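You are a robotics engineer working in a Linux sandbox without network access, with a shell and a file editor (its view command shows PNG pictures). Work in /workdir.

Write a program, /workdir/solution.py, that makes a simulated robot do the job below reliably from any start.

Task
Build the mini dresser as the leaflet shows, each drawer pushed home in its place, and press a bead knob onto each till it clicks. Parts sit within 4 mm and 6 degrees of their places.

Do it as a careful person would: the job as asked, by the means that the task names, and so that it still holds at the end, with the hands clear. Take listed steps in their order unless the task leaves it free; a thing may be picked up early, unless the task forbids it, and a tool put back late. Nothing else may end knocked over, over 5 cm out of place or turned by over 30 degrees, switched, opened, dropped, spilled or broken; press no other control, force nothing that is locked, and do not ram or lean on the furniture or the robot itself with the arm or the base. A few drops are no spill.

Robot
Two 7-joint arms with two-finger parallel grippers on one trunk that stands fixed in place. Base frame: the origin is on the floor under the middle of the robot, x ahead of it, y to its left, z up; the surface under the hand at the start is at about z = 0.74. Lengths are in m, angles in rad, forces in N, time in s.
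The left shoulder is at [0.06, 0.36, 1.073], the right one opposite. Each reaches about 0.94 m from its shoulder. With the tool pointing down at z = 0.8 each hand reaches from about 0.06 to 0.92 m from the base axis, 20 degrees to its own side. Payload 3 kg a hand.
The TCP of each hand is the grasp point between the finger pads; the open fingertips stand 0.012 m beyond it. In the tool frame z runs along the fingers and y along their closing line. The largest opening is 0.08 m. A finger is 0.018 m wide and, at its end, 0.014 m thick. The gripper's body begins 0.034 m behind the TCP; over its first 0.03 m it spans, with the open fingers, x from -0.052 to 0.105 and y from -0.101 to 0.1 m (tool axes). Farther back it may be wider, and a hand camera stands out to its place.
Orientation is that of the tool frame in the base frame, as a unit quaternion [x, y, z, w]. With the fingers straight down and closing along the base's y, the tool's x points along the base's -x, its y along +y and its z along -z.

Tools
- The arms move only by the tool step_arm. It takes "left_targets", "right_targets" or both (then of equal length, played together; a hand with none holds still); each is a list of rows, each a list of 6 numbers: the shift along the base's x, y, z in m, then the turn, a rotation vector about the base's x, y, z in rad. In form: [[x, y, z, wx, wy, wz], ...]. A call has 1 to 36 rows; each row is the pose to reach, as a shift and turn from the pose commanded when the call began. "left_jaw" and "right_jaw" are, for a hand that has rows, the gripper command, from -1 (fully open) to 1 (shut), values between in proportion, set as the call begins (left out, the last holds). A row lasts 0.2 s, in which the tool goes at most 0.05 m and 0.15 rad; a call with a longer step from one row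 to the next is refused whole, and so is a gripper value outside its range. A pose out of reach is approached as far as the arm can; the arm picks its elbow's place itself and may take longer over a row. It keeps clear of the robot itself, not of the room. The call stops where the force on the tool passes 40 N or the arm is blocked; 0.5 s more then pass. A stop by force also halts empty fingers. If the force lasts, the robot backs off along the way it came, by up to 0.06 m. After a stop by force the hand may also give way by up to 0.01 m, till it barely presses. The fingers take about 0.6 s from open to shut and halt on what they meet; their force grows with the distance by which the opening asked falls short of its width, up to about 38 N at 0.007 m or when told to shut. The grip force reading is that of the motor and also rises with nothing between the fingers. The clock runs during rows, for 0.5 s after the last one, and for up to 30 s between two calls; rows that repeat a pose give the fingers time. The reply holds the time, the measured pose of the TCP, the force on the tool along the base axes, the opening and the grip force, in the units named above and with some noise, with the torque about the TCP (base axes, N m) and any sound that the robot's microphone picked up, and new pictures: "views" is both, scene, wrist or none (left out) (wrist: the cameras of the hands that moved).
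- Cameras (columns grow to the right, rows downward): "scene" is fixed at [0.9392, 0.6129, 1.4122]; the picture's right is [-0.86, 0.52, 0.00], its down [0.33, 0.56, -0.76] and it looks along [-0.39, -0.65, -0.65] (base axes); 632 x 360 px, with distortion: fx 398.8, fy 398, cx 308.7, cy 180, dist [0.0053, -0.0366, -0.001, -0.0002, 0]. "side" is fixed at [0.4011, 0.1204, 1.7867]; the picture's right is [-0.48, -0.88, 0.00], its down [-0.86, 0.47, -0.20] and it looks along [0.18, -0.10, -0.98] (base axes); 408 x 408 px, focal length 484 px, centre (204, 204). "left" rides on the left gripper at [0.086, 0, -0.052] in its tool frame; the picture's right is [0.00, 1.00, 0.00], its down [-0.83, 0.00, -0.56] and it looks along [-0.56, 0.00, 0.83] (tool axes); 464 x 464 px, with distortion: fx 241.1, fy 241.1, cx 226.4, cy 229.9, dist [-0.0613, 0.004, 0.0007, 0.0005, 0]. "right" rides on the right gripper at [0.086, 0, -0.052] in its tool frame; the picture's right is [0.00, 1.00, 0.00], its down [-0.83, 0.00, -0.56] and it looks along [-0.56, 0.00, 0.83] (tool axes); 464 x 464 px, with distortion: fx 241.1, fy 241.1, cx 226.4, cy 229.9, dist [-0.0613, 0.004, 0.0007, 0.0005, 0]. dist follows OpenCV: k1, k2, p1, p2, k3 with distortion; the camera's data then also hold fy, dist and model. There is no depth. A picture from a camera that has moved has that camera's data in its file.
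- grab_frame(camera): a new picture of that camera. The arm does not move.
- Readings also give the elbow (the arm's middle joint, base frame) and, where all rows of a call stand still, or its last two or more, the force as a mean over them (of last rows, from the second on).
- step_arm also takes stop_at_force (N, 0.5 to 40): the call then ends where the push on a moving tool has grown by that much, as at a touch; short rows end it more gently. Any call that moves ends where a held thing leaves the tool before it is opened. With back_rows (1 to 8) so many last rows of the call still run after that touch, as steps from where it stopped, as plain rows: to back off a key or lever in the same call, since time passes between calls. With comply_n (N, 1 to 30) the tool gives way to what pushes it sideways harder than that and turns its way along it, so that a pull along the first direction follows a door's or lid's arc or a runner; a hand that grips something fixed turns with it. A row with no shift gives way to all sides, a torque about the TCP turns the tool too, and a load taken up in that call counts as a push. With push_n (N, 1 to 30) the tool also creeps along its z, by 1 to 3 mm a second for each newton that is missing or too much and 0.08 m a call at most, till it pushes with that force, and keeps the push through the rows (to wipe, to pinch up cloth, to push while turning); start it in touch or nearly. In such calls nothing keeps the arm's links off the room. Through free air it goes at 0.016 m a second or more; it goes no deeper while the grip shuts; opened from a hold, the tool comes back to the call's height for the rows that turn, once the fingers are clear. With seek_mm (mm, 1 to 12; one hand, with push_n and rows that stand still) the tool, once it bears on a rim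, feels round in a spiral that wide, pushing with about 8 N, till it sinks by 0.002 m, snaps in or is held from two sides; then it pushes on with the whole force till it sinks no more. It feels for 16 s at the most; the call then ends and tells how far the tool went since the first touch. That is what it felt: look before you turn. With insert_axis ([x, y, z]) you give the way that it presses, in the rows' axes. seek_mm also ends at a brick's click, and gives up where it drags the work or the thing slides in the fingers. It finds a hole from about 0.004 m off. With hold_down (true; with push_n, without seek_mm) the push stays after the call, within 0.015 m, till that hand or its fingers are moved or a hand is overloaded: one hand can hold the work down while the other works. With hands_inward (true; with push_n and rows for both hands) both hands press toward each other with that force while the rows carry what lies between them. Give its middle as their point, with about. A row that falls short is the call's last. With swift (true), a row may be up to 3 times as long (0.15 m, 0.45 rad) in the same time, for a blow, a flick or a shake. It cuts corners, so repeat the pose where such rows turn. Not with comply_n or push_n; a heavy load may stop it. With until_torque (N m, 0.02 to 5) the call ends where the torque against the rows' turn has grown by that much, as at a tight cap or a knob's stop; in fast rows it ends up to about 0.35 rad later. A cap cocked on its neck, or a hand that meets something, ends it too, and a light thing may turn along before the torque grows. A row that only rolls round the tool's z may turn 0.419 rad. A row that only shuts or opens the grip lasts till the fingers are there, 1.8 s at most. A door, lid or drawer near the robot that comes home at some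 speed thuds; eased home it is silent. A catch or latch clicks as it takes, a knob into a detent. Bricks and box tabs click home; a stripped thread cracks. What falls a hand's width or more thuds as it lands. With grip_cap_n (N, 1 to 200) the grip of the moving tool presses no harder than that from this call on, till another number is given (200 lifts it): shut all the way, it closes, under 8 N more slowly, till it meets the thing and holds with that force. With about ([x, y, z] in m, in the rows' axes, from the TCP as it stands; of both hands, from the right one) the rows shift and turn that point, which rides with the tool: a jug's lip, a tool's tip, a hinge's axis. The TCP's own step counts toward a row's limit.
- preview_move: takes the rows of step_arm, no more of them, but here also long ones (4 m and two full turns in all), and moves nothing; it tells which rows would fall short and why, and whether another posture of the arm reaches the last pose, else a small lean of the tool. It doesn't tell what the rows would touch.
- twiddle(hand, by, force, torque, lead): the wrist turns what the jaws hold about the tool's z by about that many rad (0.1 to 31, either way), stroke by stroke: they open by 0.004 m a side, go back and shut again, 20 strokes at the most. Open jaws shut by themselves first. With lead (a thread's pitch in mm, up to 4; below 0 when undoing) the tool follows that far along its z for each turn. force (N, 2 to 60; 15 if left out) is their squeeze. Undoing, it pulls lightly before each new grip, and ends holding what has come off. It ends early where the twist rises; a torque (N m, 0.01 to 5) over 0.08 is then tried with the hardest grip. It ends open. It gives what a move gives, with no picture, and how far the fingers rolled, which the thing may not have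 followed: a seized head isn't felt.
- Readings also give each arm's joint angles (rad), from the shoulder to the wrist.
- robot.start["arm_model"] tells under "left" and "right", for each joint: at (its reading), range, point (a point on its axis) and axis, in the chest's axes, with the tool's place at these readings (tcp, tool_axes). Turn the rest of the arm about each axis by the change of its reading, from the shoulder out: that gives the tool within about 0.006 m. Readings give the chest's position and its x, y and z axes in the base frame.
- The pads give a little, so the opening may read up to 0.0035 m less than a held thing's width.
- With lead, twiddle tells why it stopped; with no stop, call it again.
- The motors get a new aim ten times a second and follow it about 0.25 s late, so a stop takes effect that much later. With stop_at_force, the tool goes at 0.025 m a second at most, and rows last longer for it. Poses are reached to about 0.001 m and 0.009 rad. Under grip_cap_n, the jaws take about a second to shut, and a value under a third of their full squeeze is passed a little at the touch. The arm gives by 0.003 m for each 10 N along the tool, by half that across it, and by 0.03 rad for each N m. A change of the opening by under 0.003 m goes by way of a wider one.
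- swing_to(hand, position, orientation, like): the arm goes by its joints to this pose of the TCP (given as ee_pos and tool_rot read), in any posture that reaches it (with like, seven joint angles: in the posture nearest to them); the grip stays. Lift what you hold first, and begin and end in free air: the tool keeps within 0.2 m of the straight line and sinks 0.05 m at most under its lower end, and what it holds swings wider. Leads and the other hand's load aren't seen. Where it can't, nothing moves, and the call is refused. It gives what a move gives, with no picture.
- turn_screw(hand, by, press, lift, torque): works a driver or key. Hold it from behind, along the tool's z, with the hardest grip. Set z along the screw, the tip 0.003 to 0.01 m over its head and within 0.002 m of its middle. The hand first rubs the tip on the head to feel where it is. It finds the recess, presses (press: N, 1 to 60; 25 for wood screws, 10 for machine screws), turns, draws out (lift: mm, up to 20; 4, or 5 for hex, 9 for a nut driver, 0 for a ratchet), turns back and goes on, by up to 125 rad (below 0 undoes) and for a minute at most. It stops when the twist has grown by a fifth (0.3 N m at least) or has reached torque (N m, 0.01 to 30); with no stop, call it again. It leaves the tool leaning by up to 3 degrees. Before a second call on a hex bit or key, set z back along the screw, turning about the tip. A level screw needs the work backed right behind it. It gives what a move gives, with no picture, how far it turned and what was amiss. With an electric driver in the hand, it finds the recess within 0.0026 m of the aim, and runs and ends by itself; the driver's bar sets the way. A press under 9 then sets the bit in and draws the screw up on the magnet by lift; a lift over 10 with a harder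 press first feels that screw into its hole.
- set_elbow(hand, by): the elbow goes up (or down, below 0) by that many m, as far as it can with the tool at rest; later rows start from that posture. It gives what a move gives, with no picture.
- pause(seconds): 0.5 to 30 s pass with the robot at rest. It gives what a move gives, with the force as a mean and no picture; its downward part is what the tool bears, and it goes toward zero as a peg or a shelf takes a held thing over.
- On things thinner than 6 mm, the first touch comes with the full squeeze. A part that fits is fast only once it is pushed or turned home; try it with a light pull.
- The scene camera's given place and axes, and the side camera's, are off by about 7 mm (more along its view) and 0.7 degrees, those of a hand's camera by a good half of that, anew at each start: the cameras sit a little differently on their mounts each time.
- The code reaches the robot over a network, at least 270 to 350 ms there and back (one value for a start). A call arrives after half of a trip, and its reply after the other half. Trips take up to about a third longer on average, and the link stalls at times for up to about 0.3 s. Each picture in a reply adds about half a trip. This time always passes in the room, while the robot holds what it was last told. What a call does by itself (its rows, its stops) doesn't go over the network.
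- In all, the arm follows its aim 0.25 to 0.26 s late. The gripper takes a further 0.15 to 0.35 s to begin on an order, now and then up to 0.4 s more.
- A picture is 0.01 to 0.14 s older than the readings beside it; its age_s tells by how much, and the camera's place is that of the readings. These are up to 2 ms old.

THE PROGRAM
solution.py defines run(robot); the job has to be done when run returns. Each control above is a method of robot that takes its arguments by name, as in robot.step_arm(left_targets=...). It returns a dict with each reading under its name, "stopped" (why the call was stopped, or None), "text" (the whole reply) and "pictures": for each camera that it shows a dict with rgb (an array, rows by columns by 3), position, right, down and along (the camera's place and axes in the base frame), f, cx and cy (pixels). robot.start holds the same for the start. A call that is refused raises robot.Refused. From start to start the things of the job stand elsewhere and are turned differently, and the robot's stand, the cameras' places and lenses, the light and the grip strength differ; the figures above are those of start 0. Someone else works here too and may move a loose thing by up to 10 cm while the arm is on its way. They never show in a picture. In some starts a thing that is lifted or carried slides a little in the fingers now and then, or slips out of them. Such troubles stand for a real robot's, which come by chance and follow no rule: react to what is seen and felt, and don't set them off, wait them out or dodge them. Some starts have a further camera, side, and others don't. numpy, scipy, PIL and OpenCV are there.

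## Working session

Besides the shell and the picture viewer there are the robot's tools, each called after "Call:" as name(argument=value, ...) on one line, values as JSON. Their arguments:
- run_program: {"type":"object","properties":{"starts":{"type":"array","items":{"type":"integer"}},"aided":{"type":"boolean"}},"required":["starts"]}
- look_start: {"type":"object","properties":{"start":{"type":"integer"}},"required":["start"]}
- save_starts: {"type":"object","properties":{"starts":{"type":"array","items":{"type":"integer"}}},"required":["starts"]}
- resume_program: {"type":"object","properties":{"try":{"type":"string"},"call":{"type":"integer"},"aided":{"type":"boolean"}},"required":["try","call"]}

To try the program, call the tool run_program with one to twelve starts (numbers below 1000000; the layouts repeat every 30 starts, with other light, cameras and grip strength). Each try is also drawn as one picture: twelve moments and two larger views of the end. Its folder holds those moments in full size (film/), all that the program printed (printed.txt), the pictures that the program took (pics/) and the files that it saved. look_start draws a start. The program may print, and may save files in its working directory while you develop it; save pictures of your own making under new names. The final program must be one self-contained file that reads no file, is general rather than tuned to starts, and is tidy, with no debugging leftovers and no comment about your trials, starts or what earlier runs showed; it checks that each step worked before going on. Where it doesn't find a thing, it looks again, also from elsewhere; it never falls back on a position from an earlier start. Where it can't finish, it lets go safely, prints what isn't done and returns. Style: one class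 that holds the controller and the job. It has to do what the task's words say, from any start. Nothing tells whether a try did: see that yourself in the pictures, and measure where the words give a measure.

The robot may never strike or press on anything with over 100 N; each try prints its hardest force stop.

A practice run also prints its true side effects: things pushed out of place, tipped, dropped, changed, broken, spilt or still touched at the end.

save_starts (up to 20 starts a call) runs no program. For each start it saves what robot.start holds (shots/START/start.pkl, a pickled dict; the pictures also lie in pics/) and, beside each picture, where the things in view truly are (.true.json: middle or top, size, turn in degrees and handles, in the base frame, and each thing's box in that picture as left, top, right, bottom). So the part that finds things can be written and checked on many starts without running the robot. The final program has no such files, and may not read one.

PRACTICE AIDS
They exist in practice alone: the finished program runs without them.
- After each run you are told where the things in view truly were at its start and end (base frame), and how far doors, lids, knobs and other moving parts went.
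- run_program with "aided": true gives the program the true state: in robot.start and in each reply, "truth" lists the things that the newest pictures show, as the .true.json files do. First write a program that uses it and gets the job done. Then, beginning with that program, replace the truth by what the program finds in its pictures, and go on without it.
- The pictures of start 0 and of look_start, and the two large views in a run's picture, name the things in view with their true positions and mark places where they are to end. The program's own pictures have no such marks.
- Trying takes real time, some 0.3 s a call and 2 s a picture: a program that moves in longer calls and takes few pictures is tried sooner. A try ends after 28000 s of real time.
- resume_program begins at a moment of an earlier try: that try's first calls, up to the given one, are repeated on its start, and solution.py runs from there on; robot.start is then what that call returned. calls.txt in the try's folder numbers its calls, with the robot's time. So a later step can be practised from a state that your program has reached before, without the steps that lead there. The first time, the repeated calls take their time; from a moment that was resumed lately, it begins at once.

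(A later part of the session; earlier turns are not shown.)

View /workdir/runs/023_start219/film.png

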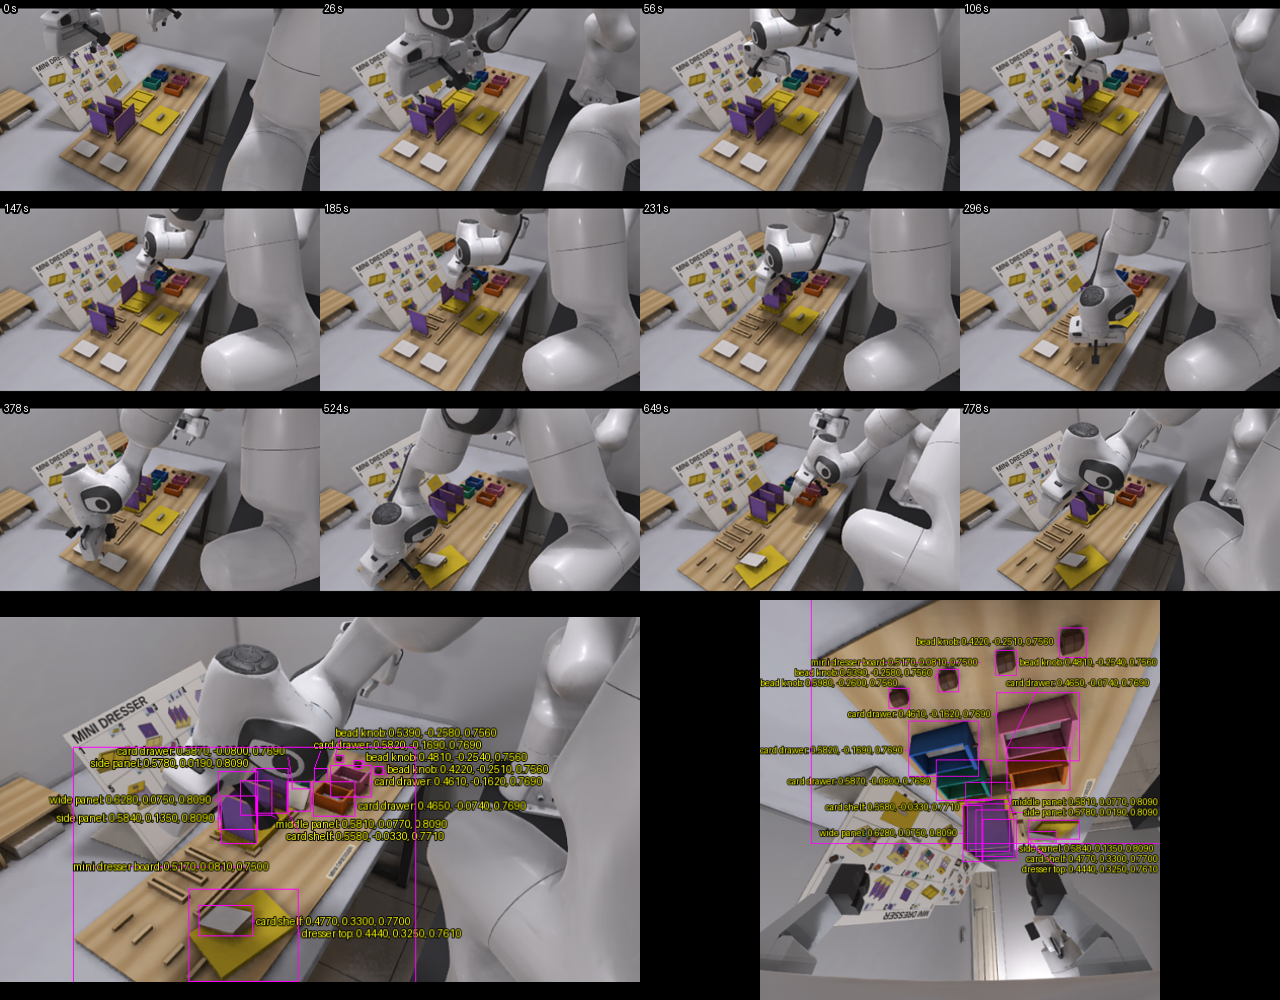

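```bash
cd /workdir/w; python lv.py 023_start219 shelf -a | grep -v "creep\|preview" | cut -c1-220 | head -150
```

```text
#119 step right shelf 0
  #121 248s l r30 [-64.2 298.4 132.7 -155.7 -11.1 -0.0] F [0.0 0.1 1.1] w65.6  
  #122 251s l r12 [-71.8 334.0 62.6 -180.1 -13.9 0.3] F [-0.2 -0.8 0.3] w65.6  
  #125 253s l r1 [-70.5 334.2 43.4 -180.1 -13.9 0.3] F [0.7 0.5 1.7] w65.6  
  #126 256s l r9 [-71.6 335.4 1.6 -180.1 -13.9 0.3] F [-0.6 0.0 0.2] w65.6  
  #127 257s l r3 [-70.9 334.4 -0.9 -180.1 -13.9 0.3] F [-0.2 0.1 0.5] w65.6  
  #128 258s l r1 [-71.8 334.3 -2.3 -180.1 -13.6 -0.2] F [-0.2 0.1 0.1] w65.6  
  #129 260s l r2 [-72.1 334.7 -2.2 -180.1 -13.6 -0.2] F [-0.2 0.5 0.5] w53.5  
  #130 262s l r2 [-72.0 334.1 12.7 -180.1 -13.6 -0.2] F [0.0 -1.6 0.3] w53.5  
  #131 269s l r28 [-140.0 256.4 54.3 -70.7 3.3 0.2] F [-0.1 0.5 0.1] w53.5  
   inject right shelf [-127.6 223.4 42.0 10.8 9.4 -70.0]
  #132 270s l r4 [-141.1 151.3 54.6 -44.8 7.1 0.0] F [-1.3 -0.5 0.4] w59.6  
  #133 273s l r2 [-141.1 151.2 54.6 -44.9 7.2 -0.1] F [0.8 0.7 0.0] w0.0  
  #134 274s l r1 [-141.1 151.2 54.6 -44.9 7.2 -0.1] F [0.1 0.1 -0.5] w0.0  
   setback right shelf the right shelf slipped out of the fingers
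#135 step right shelf 1
  #136 279s l r12 [-145.6 126.7 216.4 -0.2 -10.1 0.1] F [0.7 0.1 0.5] w79.7  
   spot right shelf 0.79 v[36] at [-125.1 192.4 -16.1 0.4 -0.6 -62.0] 
  #139 285s l r18 [-143.0 225.6 65.0 -62.8 6.9 -12.4] F [0.3 -0.3 -0.5] w65.5  
  #142 287s l r1 [-142.0 226.4 42.8 -62.8 6.9 -12.4] F [-0.7 1.8 0.0] w65.5  
  #143 290s l r9 [-144.0 226.2 3.0 -62.8 6.9 -12.4] F [0.2 -0.2 -0.2] w65.5  
  #144 292s l r5 [-141.6 225.6 -1.6 -62.6 6.2 -12.2] F [0.4 0.5 -0.4] w65.5  
  #145 293s l r2 [-141.7 225.6 -2.5 -62.8 6.9 -12.4] F [-0.4 0.8 -0.2] w65.5  
  #146 296s l r2 [-141.8 225.7 -2.6 -62.8 6.9 -12.4] F [-0.5 0.3 1.3] w52.8  
  #147 297s l r2 [-141.4 225.2 12.3 -62.8 6.9 -12.4] F [0.6 -0.4 -0.5] w52.8  
  #148 301s l r16 [-146.2 334.2 27.1 -0.1 13.9 -0.0] F [-0.4 0.9 0.0] w52.8  
  #149 303s l r6 [-146.1 334.9 11.5 -0.2 13.9 -0.2] F [0.0 -0.4 -0.8] w52.8  
  #150 305s l r6 [-145.7 336.2 6.2 -0.2 13.9 -0.0] F [-0.5 0.3 -0.7] w52.8 stopped in row 6 (left hand): TOUCH 
  #151 306s l r2 [-145.7 336.2 6.2 -0.2 13.9 -0.0] F [0.7 -0.1 0.5] w66.1  
  #152 308s l r4 [-147.2 334.5 55.1 -0.1 13.8 -0.1] F [-0.4 0.0 0.3] w66.1  
   setback right shelf the right shelf had to be laid down for a better grip
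#152 step right shelf 2
  #154 315s l r30 [-81.8 334.8 62.7 -156.1 -10.1 0.2] F [0.0 0.8 0.2] w66.1  
  #155 318s l r9 [-71.9 334.8 62.8 -179.8 -13.8 -0.1] F [1.1 0.3 -0.2] w66.1  
  #158 320s l r1 [-70.3 336.1 43.4 -180.4 -13.8 -0.0] F [-0.3 0.1 1.8] w66.1  
  #159 323s l r9 [-70.7 335.5 2.1 -180.3 -14.1 0.5] F [0.0 -0.1 -0.4] w66.1  
  #160 324s l r4 [-70.5 335.6 -0.8 -180.4 -13.8 -0.0] F [0.2 0.6 -0.2] w66.1  
  #161 326s l r2 [-70.7 335.6 -3.3 -180.4 -13.8 -0.0] F [0.4 -0.3 0.1] w66.1  
  #162 328s l r2 [-70.8 335.5 -2.9 -180.8 -14.0 0.5] F [-0.6 -0.2 0.3] w53.5  
  #163 329s l r2 [-70.6 335.3 12.9 -180.8 -14.0 0.5] F [0.3 -0.2 0.6] w53.5  
  #164 337s l r35 [-142.7 134.5 52.5 -41.1 7.5 0.4] F [-1.1 -0.5 0.5] w0.0 stopped in row 34 (left hand): the held thing left the tool q [1.18, 0.28, -0.54, 2.62, 0.34, 0.18, -0.38]
   setback right shelf the right shelf slipped out of the fingers
#165 step right shelf 3
  #166 342s l r12 [-143.5 113.6 215.7 -0.3 -9.8 -0.2] F [-0.1 0.2 -0.6] w80.1  
   spot right shelf 0.77 v[39] at [-126.0 222.0 -17.2 0.8 -1.0 -68.7] 
  #169 348s l r19 [-139.4 259.2 63.4 -69.6 6.1 -13.2] F [0.0 0.8 -0.2] w65.8  
  #172 350s l r1 [-139.5 257.7 43.8 -69.4 5.4 -13.0] F [-0.6 1.7 0.0] w65.8  
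  #173 353s l r9 [-139.9 257.7 2.0 -69.4 5.4 -13.0] F [-0.5 -0.4 0.2] w65.8  
  #174 354s l r4 [-140.0 256.6 -1.2 -69.3 5.0 -13.2] F [-0.7 -0.7 -0.3] w65.8  
  #175 356s l r1 [-140.1 256.7 -3.1 -69.4 5.4 -13.0] F [0.9 0.1 -1.0] w65.8  
  #176 358s l r2 [-140.1 256.7 -3.1 -69.4 5.4 -13.0] F [0.3 -0.1 0.8] w53.1  
  #177 359s l r2 [-139.6 257.0 11.7 -69.4 5.4 -13.0] F [0.4 -0.5 0.4] w53.1  
  #178 363s l r17 [-146.9 336.1 27.3 -0.1 13.7 -0.0] F [0.6 0.3 -0.3] w53.1  
  #179 365s l r6 [-146.0 335.6 10.3 -0.0 14.1 0.1] F [-0.1 0.6 0.4] w53.1  
  #180 367s l r6 [-146.1 335.6 6.0 -0.0 14.1 0.1] F [0.6 -0.9 0.9] w53.1 stopped in row 6 (left hand): TOUCH 
  #181 369s l r2 [-146.0 335.6 6.0 -0.0 14.1 0.1] F [0.2 0.0 0.5] w66.2  
  #182 371s l r4 [-146.1 335.3 55.7 -0.0 14.1 0.1] F [-0.5 -0.1 -0.4] w66.2  
   setback right shelf the right shelf had to be laid down for a better grip
#182 step right shelf 4
  #184 378s l r31 [-81.0 334.6 61.2 -156.9 -10.4 0.1] F [-0.2 0.2 -0.4] w66.2  
  #185 381s l r9 [-70.9 335.5 62.3 -179.8 -14.0 -0.1] F [-0.1 -0.3 0.1] w66.2  
  #188 383s l r1 [-70.0 335.6 40.8 -180.2 -13.9 0.5] F [0.3 0.4 -0.6] w66.2  
  #189 386s l r9 [-71.3 335.0 3.2 -180.2 -13.9 0.5] F [-0.7 0.4 0.1] w66.2  
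  #190 388s l r5 [-70.7 334.9 -1.6 -180.3 -14.1 0.1] F [0.3 0.0 -0.2] w66.2  
  #191 389s l r1 [-71.0 336.1 -2.6 -180.3 -13.6 0.4] F [-0.7 -0.7 0.1] w66.2  
  #192 391s l r2 [-71.1 336.3 -2.6 -180.3 -13.6 0.4] F [0.3 1.1 0.2] w53.6  
  #193 392s l r2 [-71.8 336.1 12.5 -180.3 -13.6 0.4] F [-1.0 0.2 0.1] w53.6  
  #194 400s l r35 [-140.0 72.4 54.3 -25.9 10.1 0.0] F [-0.2 1.8 0.4] w53.6  
   inject right shelf [-106.2 56.7 47.5 5.4 3.8 -25.4]
  #195 402s l r4 [-141.2 -9.3 53.8 -5.2 13.1 0.1] F [0.4 -1.1 0.0] w59.4  
  #196 404s l r2 [-141.0 -9.2 53.9 -5.4 13.1 0.1] F [0.2 0.1 0.6] w0.0  
  #197 405s l r1 [-141.0 -9.2 53.9 -5.4 13.1 0.1] F [-0.8 0.1 -0.1] w0.0  
   setback right shelf the right shelf slipped out of the fingers
#198 step right shelf 5
  #199 409s l r6 [-134.3 -12.9 220.3 -0.2 -9.9 0.1] F [-1.3 0.9 0.4] w79.7  
  #201 412s l r3 [-170.4 61.2 189.0 -0.2 -9.9 0.0] F [-0.5 0.9 1.0] w79.7  
   spot right shelf 0.56 v[43] seat [-96.3 66.2 -49.7 -0.9 8.0 -22.9] 
  #204 416s l r8 [-133.1 49.6 71.2 -22.4 4.9 -4.7] F [0.3 0.3 0.8] w65.9  
   spot right shelf 0.54 v[44] seat [-94.1 65.6 -51.0 15.9 5.8 154.1] 
  #207 420s l r3 [-128.4 51.1 48.7 -24.7 -0.1 0.0] F [-0.3 0.9 0.9] w65.9  
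  #208 423s l r9 [-130.2 52.0 7.5 -24.5 -0.1 -0.1] F [0.6 -0.1 -0.1] w65.9  
  #209 425s l r5 [-129.7 50.9 5.4 -24.5 -0.1 0.0] F [0.7 -0.3 0.8] w65.9 stopped in row 5 (left hand): TOUCH 
  #210 427s l r2 [-129.7 50.8 5.5 -24.5 -0.0 -0.0] F [0.8 -0.4 1.2] w53.7  
  #211 428s l r2 [-129.8 51.5 20.1 -24.4 -0.0 -0.1] F [0.3 0.0 -0.7] w53.7  
  #212 431s l r10 [-146.9 332.1 19.4 1.0 10.3 6.5] F [-1.2 -9.2 1.5] w53.7  
  #213 432s l r6 [-147.1 332.6 18.8 0.9 10.4 6.3] F [-0.7 -5.3 0.3] w53.7 stopped in row 2 (left hand): TOUCH 
  #214 435s l r2 [-148.0 332.8 19.2 0.9 10.3 6.3] F [0.4 -0.7 -0.8] w65.6  
  #215 436s l r4 [-145.7 334.8 68.7 0.9 10.4 6.9] F [0.1 0.2 0.0] w65.6  
   setback right shelf the right shelf had to be laid down for a better grip
#215 step right shelf 6
  #217 444s l r31 [-80.2 335.5 63.0 -156.6 -11.1 0.8] F [-0.9 -0.9 0.6] w65.6  
  #218 446s l r9 [-72.3 335.1 62.1 -180.1 -13.7 -0.2] F [-0.2 0.2 -0.6] w65.6  
   fit right shelf 0.18 v[45] at [-107.4 335.4 -6.0 0.1 0.0 -3.3] 
   fit right shelf 0.18 v[45] at [-107.4 335.4 -6.0 0.1 0.0 -3.3] 
  #220 454s l r27 [-130.7 334.8 150.5 -23.9 -10.6 -0.2] F [0.0 -0.2 0.3] w79.6  
  #221 456s l r8 [-140.1 335.7 164.9 -0.3 -10.0 0.2] F [0.8 0.5 0.1] w79.6  
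   spot right shelf 0.91 v[46] at [-118.1 332.6 7.7 -27.9 9.7 -177.2] 
  #224 464s l r28 [-121.9 332.6 85.3 -158.2 -1.6 -0.2] F [-0.6 0.1 0.4] w65.5  
  #225 467s l r8 [-118.2 332.8 74.3 -180.4 0.2 -0.0] F [-0.4 -0.4 -0.1] w65.5  
  #228 469s l r1 [-118.9 332.9 53.7 -180.4 0.2 -0.0] F [0.4 -0.9 -0.2] w65.5  
  #229 472s l r9 [-119.0 333.3 13.5 -180.4 0.1 -0.0] F [0.0 -0.2 0.1] w65.5  
  #230 474s l r4 [-119.0 332.0 9.8 -180.9 -0.2 0.0] F [0.0 -0.1 0.3] w65.5  
  #231 475s l r2 [-117.9 333.6 8.3 -180.3 -0.2 0.1] F [0.6 0.4 0.2] w65.5  
  #232 477s l r2 [-118.0 333.4 8.4 -180.3 -0.2 0.1] F [-0.1 -0.6 -0.2] w53.6  
  #233 478s l r2 [-118.6 334.2 22.8 -180.3 -0.2 0.1] F [-0.2 -0.1 0.2] w53.6  
  #234 480s l r5 [-108.8 335.8 16.4 -181.8 17.5 -6.3] F [1.2 -0.7 -0.4] w53.3  
  #235 482s l r6 [-107.9 335.5 13.1 -181.8 17.4 -6.3] F [0.4 -0.7 1.1] w53.3 stopped in row 3 (left hand): TOUCH 
  #236 483s l r2 [-108.1 335.5 13.1 -181.8 17.4 -6.3] F [0.2 -1.1 -0.4] w66.2  
  #237 485s l r4 [-107.9 336.6 63.7 -181.8 17.4 -6.2] F [-0.1 0.7 -0.4] w66.2  
   setback right shelf the right shelf had to be laid down for a better grip
#237 step right shelf 7
  #239 488s l r8 [-71.1 334.6 63.1 -180.3 -13.8 -0.2] F [0.5 -0.4 0.8] w66.2  
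   fit right shelf 0.39 v[48] at [-109.3 333.1 -7.8 -0.5 0.1 -176.7] 
   fit right shelf 0.39 v[48] at [-109.3 333.1 -7.8 -0.5 0.1 -176.7] 
  #242 490s l r1 [-72.5 335.5 42.9 -176.7 -14.2 -0.9] F [0.7 -0.1 -0.2] w66.2  
  #243 493s l r9 [-70.9 335.4 7.1 -176.7 -14.2 -0.7] F [0.2 0.1 0.4] w66.3 stopped in row 9 (left hand): TOUCH 
  #244 494s l r9 [-70.9 335.4 7.1 -176.7 -14.2 -0.7] F [-0.1 -0.4 0.8] w66.2 stopped in row 3 (left hand): TOUCH 
  #245 496s l r2 [-70.9 335.4 7.1 -176.7 -14.2 -0.7] F [-0.6 0.3 0.1] w66.2  
  #246 497s l r3 [-71.0 336.7 65.5 -176.7 -14.2 -0.9] F [-0.2 0.0 -0.4] w66.2  
   setback right shelf the fingers did not close on the right shelf
#246 step right shelf 8
  #248 504s l r31 [-137.4 331.2 63.6 -19.5 10.1 0.7] F [0.8 -0.7 0.0] w66.2  
  #249 507s l r9 [-146.6 330.8 62.8 3.4 13.5 0.8] F [-0.5 -0.6 -0.4] w66.2  
   fit right shelf 0.11 v[49] at [-107.8 332.9 -7.9 0.7 -0.3 178.7] 
   fit right shelf 0.11 v[49] at [-107.8 332.9 -7.9 0.7 -0.3 178.7] 
  #251 511s l r6 [-140.6 333.4 162.8 -0.3 -10.0 0.0] F [0.3 0.6 0.1] w80.0  
   spot right shelf 0.81 v[50] at [33.8 415.5 -6.2 -0.2 0.1 177.0] 
  #254 516s l r7 [-4.7 415.9 62.1 -3.1 14.3 -1.0] F [-0.6 0.0 0.7] w66.0  
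  #257 518s l r1 [-4.1 417.1 44.0 -3.6 13.8 -0.9] F [-0.2 0.7 -0.5] w66.0  
  #258 521s l r9 [-2.8 418.5 1.9 -3.6 13.8 -0.9] F [0.1 0.1 0.2] w66.0  
  #259 523s l r4 [-2.8 417.7 -0.7 -3.2 14.1 -0.9] F [0.5 -0.4 0.1] w66.0  
  #260 524s l r2 [-4.3 418.0 -3.2 -3.3 14.2 -0.9] F [0.1 -0.1 0.9] w66.0  
  #261 526s l r2 [-4.2 418.0 -3.2 -3.3 14.2 -0.9] F [-0.1 -0.3 -0.1] w53.5  
  #262 527s l r2 [-4.5 418.2 11.5 -3.3 14.2 -0.9] F [-0.2 -0.5 -0.4] w53.5  
  #263 533s l r22 [-140.1 -30.8 53.3 0.2 13.9 0.0] F [0.1 -0.3 0.1] w53.5  
   fit plinth 0.08 v[52] seat [0.0 0.0 0.0 0.0 0.0 0.0] 
   fit right shelf 0.39 v[52, 53] seat [-106.4 -0.5 2.5 0.3 -3.3 -0.4] 
   fit right shelf 0.38 v[52, 53] seat [-107.7 -0.3 2.8 0.3 -3.0 -1.1] 
   fit right shelf 0.26 v[52, 53] seat [-106.5 -0.3 -1.4 -0.8 -9.2 0.3] 
   fit right shelf 0.07 v[52, 53] seat [-106.7 -0.9 -17.7 -0.7 3.0 1.0] 
   fit right shelf 0.09 v[52, 53] seat [-106.9 -1.5 -10.2 0.2 13.4 0.9] 
   fit right shelf 0.05 v[52, 53] seat [-103.1 -1.3 -20.1 0.3 13.2 0.2] 
   fit right shelf 0.04 v[52, 53] seat [-103.3 -0.9 -23.8 -0.8 8.2 0.6] 
   fit right shelf 0.25 v[52, 53] seat [-89.9 -2.9 10.4 0.0 -12.6 0.5] 
   fit right shelf 0.38 v[52, 53] seat [-106.3 -0.5 2.5 0.2 -3.4 -0.4] 
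   fit right shelf 0.38 v[52, 53] seat [-107.7 -0.3 2.9 0.2 -3.0 -1.1] 
   fit right shelf 0.33 v[52, 53] seat [-111.8 -0.9 0.2 0.3 -8.0 0.4] 
   fit right shelf 0.34 v[52, 53] seat [-115.3 -0.5 1.3 0.5 -7.2 0.2] 
   fit right shelf 0.15 v[52, 53] seat [-94.0 -1.2 -9.1 -0.6 -20.5 1.3] 
   slid right shelf [0.6 0.2 -0.1 0.1 0.2 -0.3]
```

```bash
cd /workdir/w; cat mont.py | head -20; python - <<'E'
import cv2,numpy as np
ims=[cv2.imread('/workdir/runs/023_start%d/film.png'%s)[600:1000] for s in (210,212,213)]
cv2.imwrite('a.png',np.vstack(ims))
ims=[cv2.imread('/workdir/runs/023_start%d/film.png'%s)[600:1000] for s in (216,218)]
cv2.imwrite('b.png',np.vstack(ims))
E
```

```text
import sys,cv2,numpy as np,glob,os
# mont.py out scale cols rot files...
out,s,cols,rot=sys.argv[1],float(sys.argv[2]),int(sys.argv[3]),int(sys.argv[4])
ims=[]
for f in sys.argv[5:]:
    im=cv2.imread(f)
    if rot: im=im[::-1,::-1].copy()
    if ims: im=cv2.resize(im,ims[0].shape[1::-1],interpolation=cv2.INTER_CUBIC)
    else: im=cv2.resize(im,None,fx=s,fy=s,interpolation=cv2.INTER_CUBIC if s>1 else cv2.INTER_AREA)
    cv2.putText(im,os.path.basename(f)[:-4],(4,14),0,0.5,(0,0,255),1); ims.append(im)
while len(ims)%cols: ims.append(np.zeros_like(ims[0]))
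cv2.imwrite(out,np.vstack([np.hstack(ims[i:i+cols]) for i in range(0,len(ims),cols)]))
```

View /workdir/w/a.png

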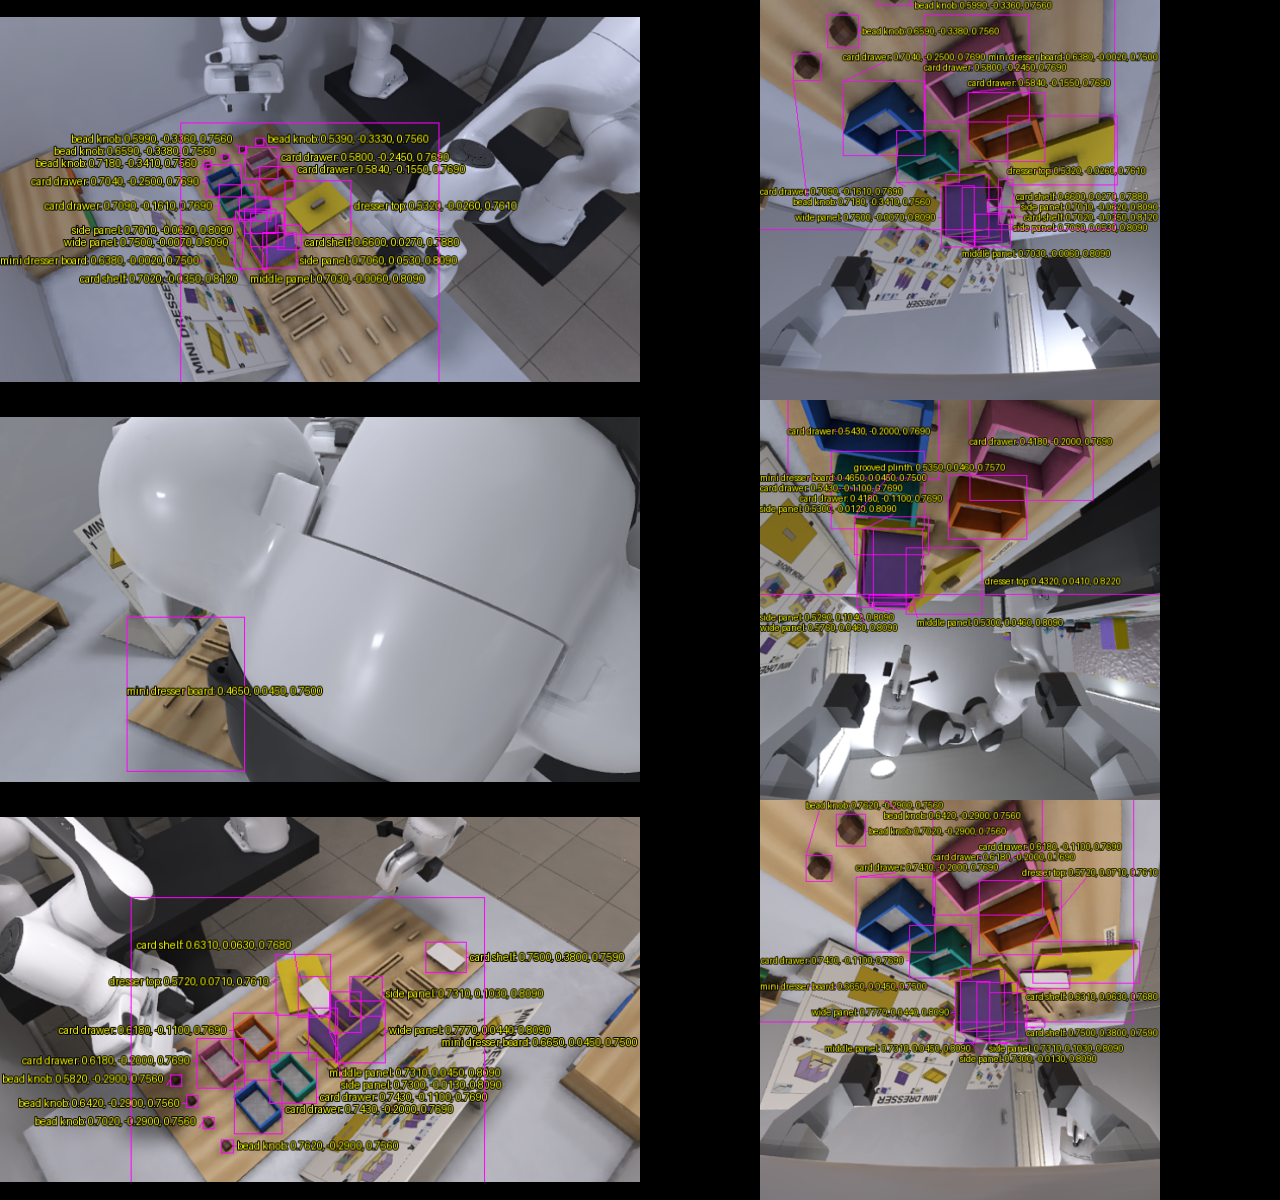

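View /workdir/w/b.png

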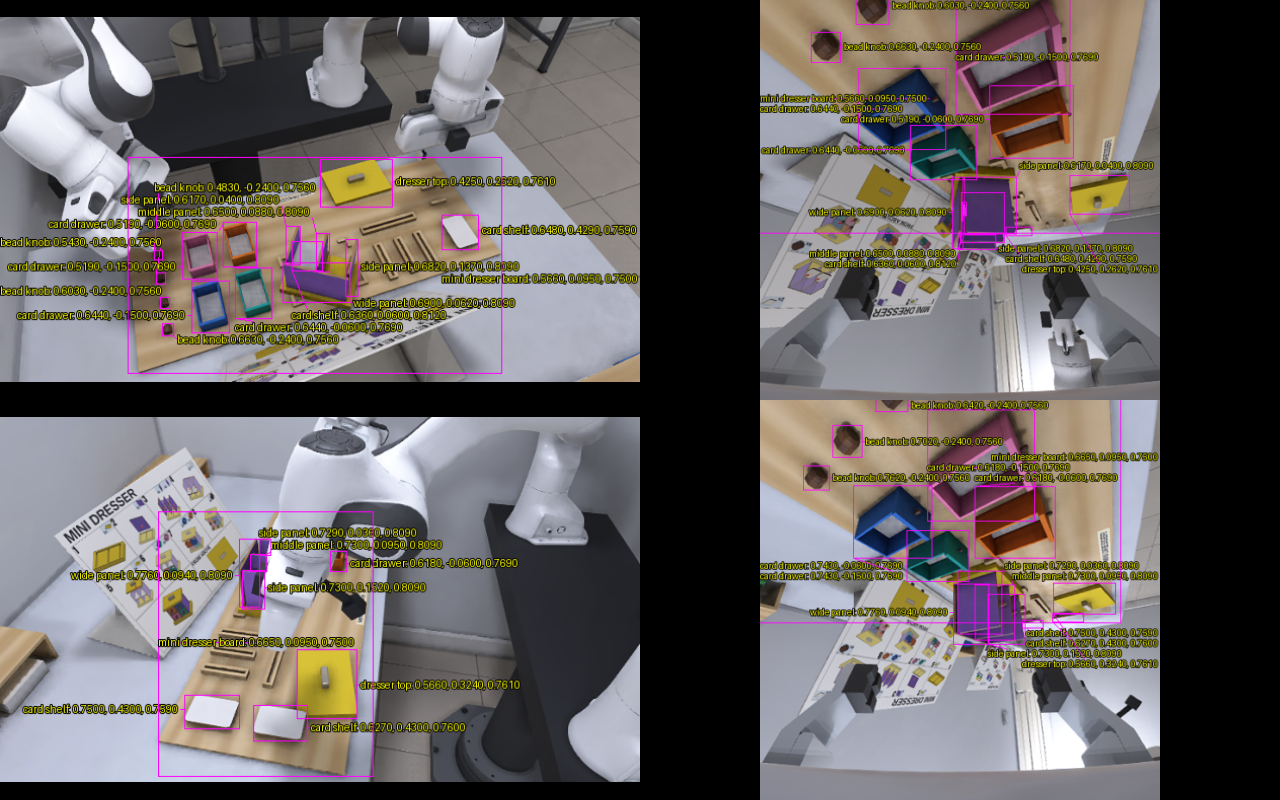

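```bash
cd /workdir/w; python lv.py 023_start210 "left shelf" -a | grep -v "creep\|preview\|fit left" | cut -c1-170 | awk '/step left shelf 3/{p=1} p' | head -90
```

```text
#328 step left shelf 3
  #329 579s l r6 [-133.7 86.7 215.5 0.0 -10.1 -0.2] F [0.0 -0.5 0.4] w80.1  
   spot left shelf 0.73 v[60] at [-92.6 219.9 -6.4 16.2 1.5 -174.1] 
  #332 583s l r9 [-131.2 217.4 63.2 5.8 24.3 3.0] F [-0.2 0.4 -0.4] w66.1  
  #335 586s l r1 [-131.8 216.9 42.7 5.1 25.1 1.6] F [0.0 0.1 1.1] w66.1  
  #336 588s l r9 [-131.0 217.5 3.9 5.0 25.5 2.0] F [-0.3 -0.6 -0.3] w66.1  
  #337 590s l r5 [-130.9 216.0 -2.0 4.9 24.9 1.9] F [-0.4 1.1 -1.1] w66.1  
  #338 592s l r2 [-130.9 218.5 -0.8 5.0 25.4 1.6] F [-0.6 0.5 -0.1] w66.1  
  #339 594s l r2 [-130.9 218.5 -0.9 5.0 25.4 1.7] F [0.1 1.3 0.0] w53.1  
  #340 595s l r2 [-129.9 217.5 14.1 5.0 25.4 1.7] F [0.6 -0.5 -0.4] w53.1  
  #341 597s l r6 [-25.4 330.9 26.9 0.7 14.3 -0.0] F [0.1 0.3 0.7] w0.1 stopped in row 6 (left hand): the held thing left the tool q [0.02, 0.57, 0.02, 2.17, -0.12, 0.15, 
   setback left shelf the left shelf slipped out of the fingers
#342 step left shelf 4
  #343 601s l r6 [-21.2 331.5 186.5 -0.1 -9.9 0.1] F [0.1 -0.1 -0.2] w80.2  
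   spot left shelf 0.94 v[62] at [-20.2 297.4 -14.0 4.1 -1.4 -5.2] 
  #346 604s l r5 [-20.2 298.4 60.3 -5.1 -0.2 0.1] F [-0.1 0.0 0.5] w66.2  
  #349 607s l r1 [-20.9 298.6 40.4 -5.6 -0.2 0.1] F [0.0 0.2 -0.4] w66.2  
  #350 610s l r9 [-20.4 298.3 6.0 -5.6 -0.2 0.1] F [-0.7 -0.5 0.8] w66.2 stopped in row 9 (left hand): TOUCH 
  #351 611s l r10 [-21.4 298.3 6.0 -5.6 -0.2 0.0] F [-0.7 -0.2 -0.7] w66.2 stopped in row 4 (left hand): TOUCH 
  #352 612s l r2 [-20.5 297.4 6.2 -5.6 -0.2 0.1] F [0.5 -0.4 0.0] w66.2  
  #353 614s l r3 [-20.5 297.1 66.3 -5.6 -0.1 0.1] F [0.0 -0.1 0.2] w66.2  
   setback left shelf the fingers did not close on the left shelf
#353 step left shelf 5
  #355 616s l r2 [-56.5 301.4 59.3 -5.6 0.2 -0.1] F [0.4 -0.2 -0.1] w66.2  
  #358 618s l r1 [-57.7 300.5 40.8 -5.1 0.2 -0.1] F [-0.1 0.3 0.6] w66.2  
  #359 621s l r9 [-56.6 301.9 3.2 -4.6 0.1 -0.1] F [-0.2 0.9 -0.3] w66.2 stopped in row 9 (left hand): TOUCH 
  #360 622s l r7 [-56.7 302.0 3.3 -4.6 0.1 -0.1] F [0.3 0.2 0.2] w66.2 stopped in row 3 (left hand): TOUCH 
  #361 624s l r2 [-56.2 302.0 3.1 -4.7 0.1 0.1] F [-0.1 -1.2 -0.7] w0.0  
  #362 626s l r2 [-56.1 302.1 3.4 -4.8 0.1 0.1] F [0.5 0.0 -0.2] w65.5  
  #363 628s l r3 [-56.9 300.8 62.5 -4.8 0.1 0.1] F [-0.5 -0.4 -0.5] w65.5  
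   setback left shelf the fingers did not close on the left shelf
#363 step left shelf 6
  #365 629s l r3 [13.9 296.4 60.2 -4.8 -0.1 0.1] F [-0.2 -0.6 -0.1] w65.5  
   spot left shelf 0.97 v[65] at [-18.8 290.5 -15.2 -1.1 0.4 1.7] 
  #368 633s l r4 [-56.2 289.5 63.7 1.8 13.7 -0.7] F [0.8 -0.3 -0.2] w65.5  
  #371 635s l r1 [-56.7 288.6 43.0 1.8 13.8 -0.2] F [-0.2 0.1 0.7] w65.5  
  #372 638s l r9 [-57.1 288.8 2.1 1.8 13.8 -0.2] F [0.1 -0.2 0.6] w65.5  
  #373 640s l r4 [-57.3 288.8 1.9 1.8 13.8 -0.2] F [0.4 -0.5 -0.2] w65.5 stopped in row 4 (left hand): TOUCH 
  #374 642s l r2 [-57.2 289.0 2.0 1.8 13.8 -0.4] F [-0.3 -0.8 -0.8] w0.0  
  #375 644s l r2 [-57.2 289.1 2.0 1.8 13.8 -0.4] F [0.8 -0.4 0.2] w65.4  
  #376 645s l r3 [-57.3 288.2 62.1 1.8 13.8 -0.4] F [0.7 0.4 0.2] w65.4  
   setback left shelf the fingers did not close on the left shelf
#376 step left shelf 7
  #378 653s l r31 [8.0 291.0 62.9 -154.9 -10.4 -1.2] F [-0.3 -0.1 0.2] w65.4  
  #379 656s l r9 [17.9 291.9 62.4 -178.0 -14.0 -1.2] F [-0.8 0.0 -0.6] w65.4  
  #382 658s l r1 [18.8 290.7 42.5 -178.5 -13.9 -0.8] F [0.2 0.1 0.6] w65.4  
  #383 661s l r9 [18.1 291.7 7.6 -178.5 -13.8 -0.8] F [0.6 0.5 1.3] w65.4 stopped in row 9 (left hand): TOUCH 
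  #384 662s l r9 [18.2 291.6 7.7 -178.5 -13.8 -0.8] F [-0.5 -0.5 0.2] w65.4 stopped in row 2 (left hand): TOUCH 
  #385 663s l r2 [18.2 291.6 7.7 -178.5 -13.8 -0.6] F [0.8 -0.2 0.7] w65.4  
  #386 665s l r3 [18.7 290.9 68.1 -178.5 -13.8 -0.6] F [-0.2 -0.9 -0.3] w65.4  
   setback left shelf the fingers did not close on the left shelf
#386 step left shelf 8
  #388 672s l r29 [-14.0 291.0 61.5 -19.8 -1.6 0.0] F [0.0 0.4 -0.2] w65.4  
  #389 674s l r8 [-18.9 290.1 60.6 1.6 -0.0 0.1] F [0.4 -0.5 1.2] w65.4  
  #392 677s l r1 [-20.8 289.8 40.3 1.5 -0.0 0.1] F [0.5 -0.4 0.3] w65.4  
  #393 680s l r9 [-20.2 290.7 6.2 1.5 -0.0 0.1] F [0.1 0.4 0.1] w65.4 stopped in row 9 (left hand): TOUCH 
  #394 681s l r10 [-20.1 290.4 6.2 1.5 -0.0 0.1] F [0.1 -0.3 0.3] w65.4 stopped in row 3 (left hand): TOUCH 
  #395 682s l r2 [-20.0 290.5 6.3 1.5 -0.0 0.1] F [-0.6 0.2 -0.5] w65.4  
  #396 684s l r2 [-18.5 291.7 67.3 1.5 -0.0 0.1] F [0.5 0.7 -0.6] w65.4  
   setback left shelf the fingers did not close on the left shelf
#396 step left shelf 9
  #398 685s l r1 [-36.9 290.5 60.6 1.6 0.1 0.1] F [-0.2 0.2 -0.7] w65.4  
  #401 687s l r1 [-37.9 289.9 42.1 2.0 0.1 0.0] F [0.0 -0.1 -0.3] w65.4  
  #402 690s l r9 [-37.4 288.9 5.9 2.0 0.1 -0.3] F [-0.4 -0.4 0.1] w65.6 stopped in row 9 (left hand): TOUCH 
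  #403 692s l r10 [-37.4 289.0 6.0 2.0 0.2 -0.3] F [-0.8 0.2 0.3] w65.7 stopped in row 4 (left hand): TOUCH 
  #404 693s l r2 [-37.4 289.0 6.0 2.0 0.2 -0.2] F [-0.4 0.3 1.1] w65.7  
  #405 695s l r2 [-37.9 289.4 65.9 2.1 0.2 -0.2] F [0.1 -0.1 -0.3] w65.7  
   setback left shelf the fingers did not close on the left shelf
#405 step left shelf 10
  #407 696s l r2 [-1.3 289.0 59.3 2.1 -0.1 -0.1] F [1.5 0.6 -0.9] w65.7  
  #410 699s l r1 [-1.3 289.6 39.3 1.5 -0.1 -0.2] F [0.5 0.3 1.0] w65.7  
  #411 702s l r9 [-0.9 290.6 -0.6 1.5 -0.1 -0.2] F [0.3 0.6 -0.5] w65.7  
  #412 704s l r4 [-0.5 291.4 -3.5 1.5 0.3 0.2] F [-0.3 -0.8 0.8] w65.7  
  #413 705s l r2 [-1.4 290.0 -5.2 2.1 -0.2 0.2] F [0.2 -0.1 -0.1] w65.7  
  #414 707s l r2 [-1.3 290.4 -5.0 2.1 -0.2 0.2] F [0.3 0.7 -0.4] w53.3  
  #415 708s l r2 [-2.0 290.0 10.5 2.1 -0.2 0.2] F [1.2 0.2 0.6] w53.3  
  #416 710s l r2 [32.8 334.4 25.7 0.8 0.7 0.1] F [-0.6 -0.4 0.2] w53.3  
  #417 712s l r6 [32.5 334.5 9.2 0.8 0.7 0.2] F [0.4 -0.5 -0.1] w53.3  
  #418 714s l r6 [32.1 334.8 3.8 0.8 0.7 0.2] F [-0.2 -0.3 0.8] w53.3 stopped in row 6 (left hand): TOUCH 
  #419 716s l r2 [31.6 334.1 4.0 0.8 0.7 0.2] F [0.2 -0.5 0.2] w66.3  
  #420 718s l r4 [30.6 334.3 53.7 0.8 0.7 0.2] F [-0.3 0.0 1.0] w66.3  
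   setback left shelf the left shelf had to be laid down for a better grip
#420 step left shelf 11
  #422 719s l r3 [-23.4 333.7 63.4 0.3 13.8 -0.1] F [0.7 -0.2 -0.1] w66.3  
  #425 722s l r1 [-16.3 332.7 42.5 1.8 14.2 0.6] F [0.0 0.7 -0.2] w66.3  
  #426 725s l r9 [-17.7 332.5 4.0 1.9 14.4 0.6] F [0.3 -0.2 -0.3] w66.3  
  #427 727s l r5 [-16.0 332.7 -2.7 2.1 14.1 0.4] F [-0.3 0.4 -0.5] w66.3  
  #428 728s l r2 [-17.5 332.4 -1.0 2.1 14.1 0.4] F [-0.6 -0.6 -0.7] w66.3  
  #429 730s l r2 [-17.5 332.4 -1.3 2.1 14.1 0.4] F [-0.1 0.6 0.1] w53.4  
  #430 732s l r2 [-18.0 332.3 13.3 2.1 14.1 0.4] F [0.0 -0.1 -0.4] w53.4  
```

```bash
cd /workdir/w; python lv.py 023_start216 "right shelf" -a | grep -v "creep\|preview\|fit right" | cut -c1-190 | awk '/step right shelf 3/{p=1} p' | head -70; python lv.py 023_start212 top -a | grep "inject\|spot\|step\|setback" | head -14
```

```text
#174 step right shelf 3
  #176 340s l r5 [-148.3 334.7 62.8 0.3 14.1 -0.1] F [0.9 0.1 -0.1] w65.7  
  #179 342s l r1 [-149.4 336.6 42.3 -0.1 14.1 -0.2] F [-0.3 0.3 -0.4] w65.7  
  #180 345s l r9 [-149.0 334.3 4.6 -0.1 14.0 -0.2] F [1.4 -0.6 0.2] w65.7  
  #181 347s l r6 [-150.1 334.5 -2.1 -0.6 14.1 -0.3] F [0.0 -0.9 0.4] w65.7  
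  #182 349s l r2 [-150.2 334.8 -2.1 -0.6 14.0 -0.3] F [0.3 -0.4 0.3] w53.7  
  #183 350s l r2 [-151.1 335.2 12.6 -0.7 14.0 -0.4] F [0.0 -0.7 0.0] w53.7  
  #184 354s l r11 [-143.9 53.5 52.1 -0.6 14.1 0.1] F [0.0 -0.1 -0.2] w53.7  
   inject right shelf [-106.2 53.4 48.4 0.2 -0.1 -0.5]
  #185 355s l r4 [-141.5 -31.3 53.6 0.0 14.1 0.3] F [-0.8 0.0 -0.9] w59.7  
  #186 357s l r2 [-141.4 -31.0 53.7 0.0 14.1 0.1] F [0.5 -0.4 1.0] w0.2  
  #187 358s l r1 [-141.4 -31.0 53.7 0.0 14.1 0.1] F [0.3 -0.2 -0.3] w0.2  
   setback right shelf the right shelf slipped out of the fingers
#188 step right shelf 4
  #189 362s l r6 [-135.1 -30.2 219.3 0.4 -10.0 -0.2] F [-0.6 -0.5 0.0] w80.0  
   spot right shelf 0.94 v[40] seat [-99.0 31.0 -59.8 0.9 -0.1 179.5] 
  #192 367s l r6 [-139.5 2.0 63.8 -0.6 13.4 0.1] F [-0.3 0.3 -1.1] w66.2  
  #195 369s l r1 [-141.5 1.3 43.6 -0.6 13.9 -0.1] F [0.3 -0.5 -0.7] w66.2  
  #196 372s l r9 [-140.8 1.1 1.9 -0.6 13.9 -0.1] F [-0.7 -0.3 -0.8] w66.2  
  #197 374s l r4 [-141.7 2.4 -2.6 -0.6 13.9 -0.2] F [-0.3 0.0 0.5] w66.2  
  #198 375s l r1 [-140.4 2.6 -2.5 -0.5 14.4 -0.2] F [0.1 0.8 0.8] w66.2  
  #199 377s l r2 [-140.5 1.7 -1.0 -0.6 14.4 -0.3] F [0.4 0.2 3.5] w0.0  
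  #200 379s l r2 [-140.6 2.6 -1.9 -0.6 14.2 -0.4] F [-0.9 0.3 -0.8] w65.6  
  #201 380s l r3 [-140.9 2.3 60.8 -0.6 14.2 -0.5] F [-0.1 -0.5 -0.6] w65.6  
   setback right shelf the fingers did not close on the right shelf
#201 step right shelf 5
  #203 383s l r3 [-102.9 2.5 62.1 -0.6 -0.0 -0.0] F [1.2 0.2 -0.8] w65.6  
   spot right shelf 0.95 v[42] seat [-107.7 27.7 -60.4 1.0 0.2 162.1] 
  #206 387s l r7 [-147.2 8.7 62.3 -18.2 12.7 -4.5] F [0.6 -0.6 -0.5] w65.6  
  #209 389s l r1 [-147.2 10.8 42.2 -18.2 13.1 -4.6] F [0.6 0.9 -0.3] w65.6  
  #210 392s l r9 [-147.0 8.5 2.0 -18.6 13.1 -4.7] F [0.2 0.3 -0.7] w65.6  
  #211 393s l r4 [-146.9 9.5 -1.1 -18.6 13.1 -4.7] F [-0.4 -0.5 -0.8] w65.6  
  #212 395s l r1 [-146.8 9.7 -2.5 -18.6 13.1 -4.7] F [0.7 0.0 0.8] w65.6  
  #213 396s l r2 [-146.8 9.4 -1.3 -18.8 13.2 -5.0] F [-0.4 -0.9 1.2] w17.0 stopped in row 1 (left hand): the force on the tool passed its limit at 40 N (the readings are from after the stop)
   setback right shelf the left arm was stopped
#213 step right shelf 6
  #215 399s l r3 [-146.8 11.5 62.0 -18.3 13.0 -4.4] F [0.1 -0.1 0.4] w65.5  
  #218 401s l r1 [-144.9 12.9 42.9 -21.4 13.1 -5.2] F [0.8 -0.1 0.7] w65.5  
  #219 404s l r9 [-143.8 9.9 3.0 -21.4 13.1 -5.2] F [0.2 -0.1 -0.3] w65.5  
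  #220 406s l r5 [-143.7 10.6 -3.5 -21.4 13.1 -5.2] F [-0.5 -0.4 0.1] w65.5  
  #221 407s l r1 [-144.4 11.0 -2.1 -21.4 13.3 -4.7] F [0.3 0.8 0.5] w65.5  
  #222 409s l r2 [-144.4 11.0 -1.5 -21.3 13.2 -4.8] F [-0.1 0.6 3.8] w0.0  
  #223 411s l r2 [-144.8 10.9 -2.0 -21.4 13.4 -4.8] F [0.0 -0.8 3.9] w65.4  
  #224 412s l r3 [-142.8 10.5 56.9 -21.5 13.2 -5.0] F [-0.6 -0.6 0.1] w65.9  
   setback right shelf the fingers did not close on the right shelf
#224 step right shelf 7
  #226 415s l r4 [-109.4 -2.6 61.7 -21.2 0.2 0.1] F [0.9 -0.3 -0.7] w65.9  
   spot right shelf 0.97 v[45] seat [-98.7 37.2 -60.7 0.4 0.3 -18.9] 
  #229 418s l r4 [-137.0 18.4 64.6 -19.3 13.1 -4.3] F [0.3 -0.4 0.2] w65.9  
  #232 420s l r1 [-139.1 18.9 43.8 -19.6 13.2 -4.4] F [-0.4 0.3 0.4] w65.9  
  #233 423s l r9 [-138.3 19.3 2.2 -19.6 13.2 -4.4] F [0.6 -1.4 0.0] w65.9  
  #234 425s l r4 [-137.2 20.2 -1.7 -19.7 13.4 -4.4] F [0.2 0.7 0.0] w65.9  
  #235 426s l r1 [-137.3 19.3 -2.6 -19.0 13.5 -3.8] F [0.3 -0.1 -0.1] w65.9  
  #236 428s l r2 [-138.3 18.5 -0.9 -19.4 13.4 -4.2] F [-3.6 -1.5 2.8] w0.0  
  #237 431s l r2 [-138.3 18.9 -0.8 -19.3 13.4 -4.0] F [0.1 0.1 0.3] w66.1  
  #238 432s l r2 [-136.1 16.6 56.7 -19.3 13.4 -4.1] F [0.4 0.0 0.1] w66.1  
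   setback right shelf the fingers did not close on the right shelf
#238 step right shelf 8
  #240 434s l r4 [-101.7 8.3 61.8 -18.9 -0.1 0.2] F [-0.1 0.8 -0.6] w66.1  
  #243 437s l r1 [-118.3 15.0 62.0 -18.9 0.1 0.1] F [-0.5 0.6 -0.4] w66.1  
  #246 439s l r1 [-118.0 14.9 41.7 -19.0 0.0 0.1] F [-0.5 0.0 1.4] w66.1  
  #247 442s l r9 [-118.3 13.6 0.0 -18.9 0.0 0.2] F [0.0 -0.5 0.2] w66.1  
  #248 444s l r4 [-117.9 14.9 -4.3 -18.9 0.0 0.2] F [-0.4 0.1 0.1] w66.1  
  #249 446s l r2 [-118.1 14.4 -4.0 -18.9 0.1 -0.2] F [0.3 -0.2 -0.4] w53.6  
  #250 447s l r2 [-118.5 14.7 11.1 -18.9 -0.1 -0.3] F [-0.4 0.3 -0.1] w53.6  
  #251 450s l r11 [-128.9 335.7 24.1 -0.3 -0.0 -0.3] F [-0.4 0.4 0.0] w53.6  
  #252 452s l r6 [-128.2 335.0 9.4 -0.3 0.1 -0.3] F [0.1 0.0 0.3] w53.6  
  #253 454s l r6 [-128.7 333.7 4.7 0.2 0.1 -0.2] F [0.6 -0.1 -0.2] w53.6 stopped in row 5 (left hand): TOUCH 
  #254 456s l r2 [-128.6 333.8 4.7 0.2 0.1 -0.2] F [-0.2 0.7 -0.2] w66.4  
  #255 458s l r4 [-129.0 334.0 54.8 0.2 0.1 -0.2] F [-0.5 1.1 -0.2] w66.4  
#322 step top 0
   inject top [-143.8 12.0 113.6 -0.2 -58.7 -170.1]
   setback top the top slipped out of the fingers
#341 step top 1
   spot top 0.63 v[62] at [-143.0 2.3 -13.8 -0.6 -0.7 -179.0] 
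   inject top [-144.4 13.9 132.3 -0.4 58.3 169.8]
   setback top the top slipped out of the fingers
#362 step top 2
   spot top 0.66 v[65] at [-145.8 3.3 -13.9 1.1 -0.3 177.3] 
   inject top [-97.6 -4.7 128.7 -11.5 6.8 60.7]
   setback top the top slipped out of the fingers
#382 step top 3
   setback top could not find the top
#395 step top 4
```

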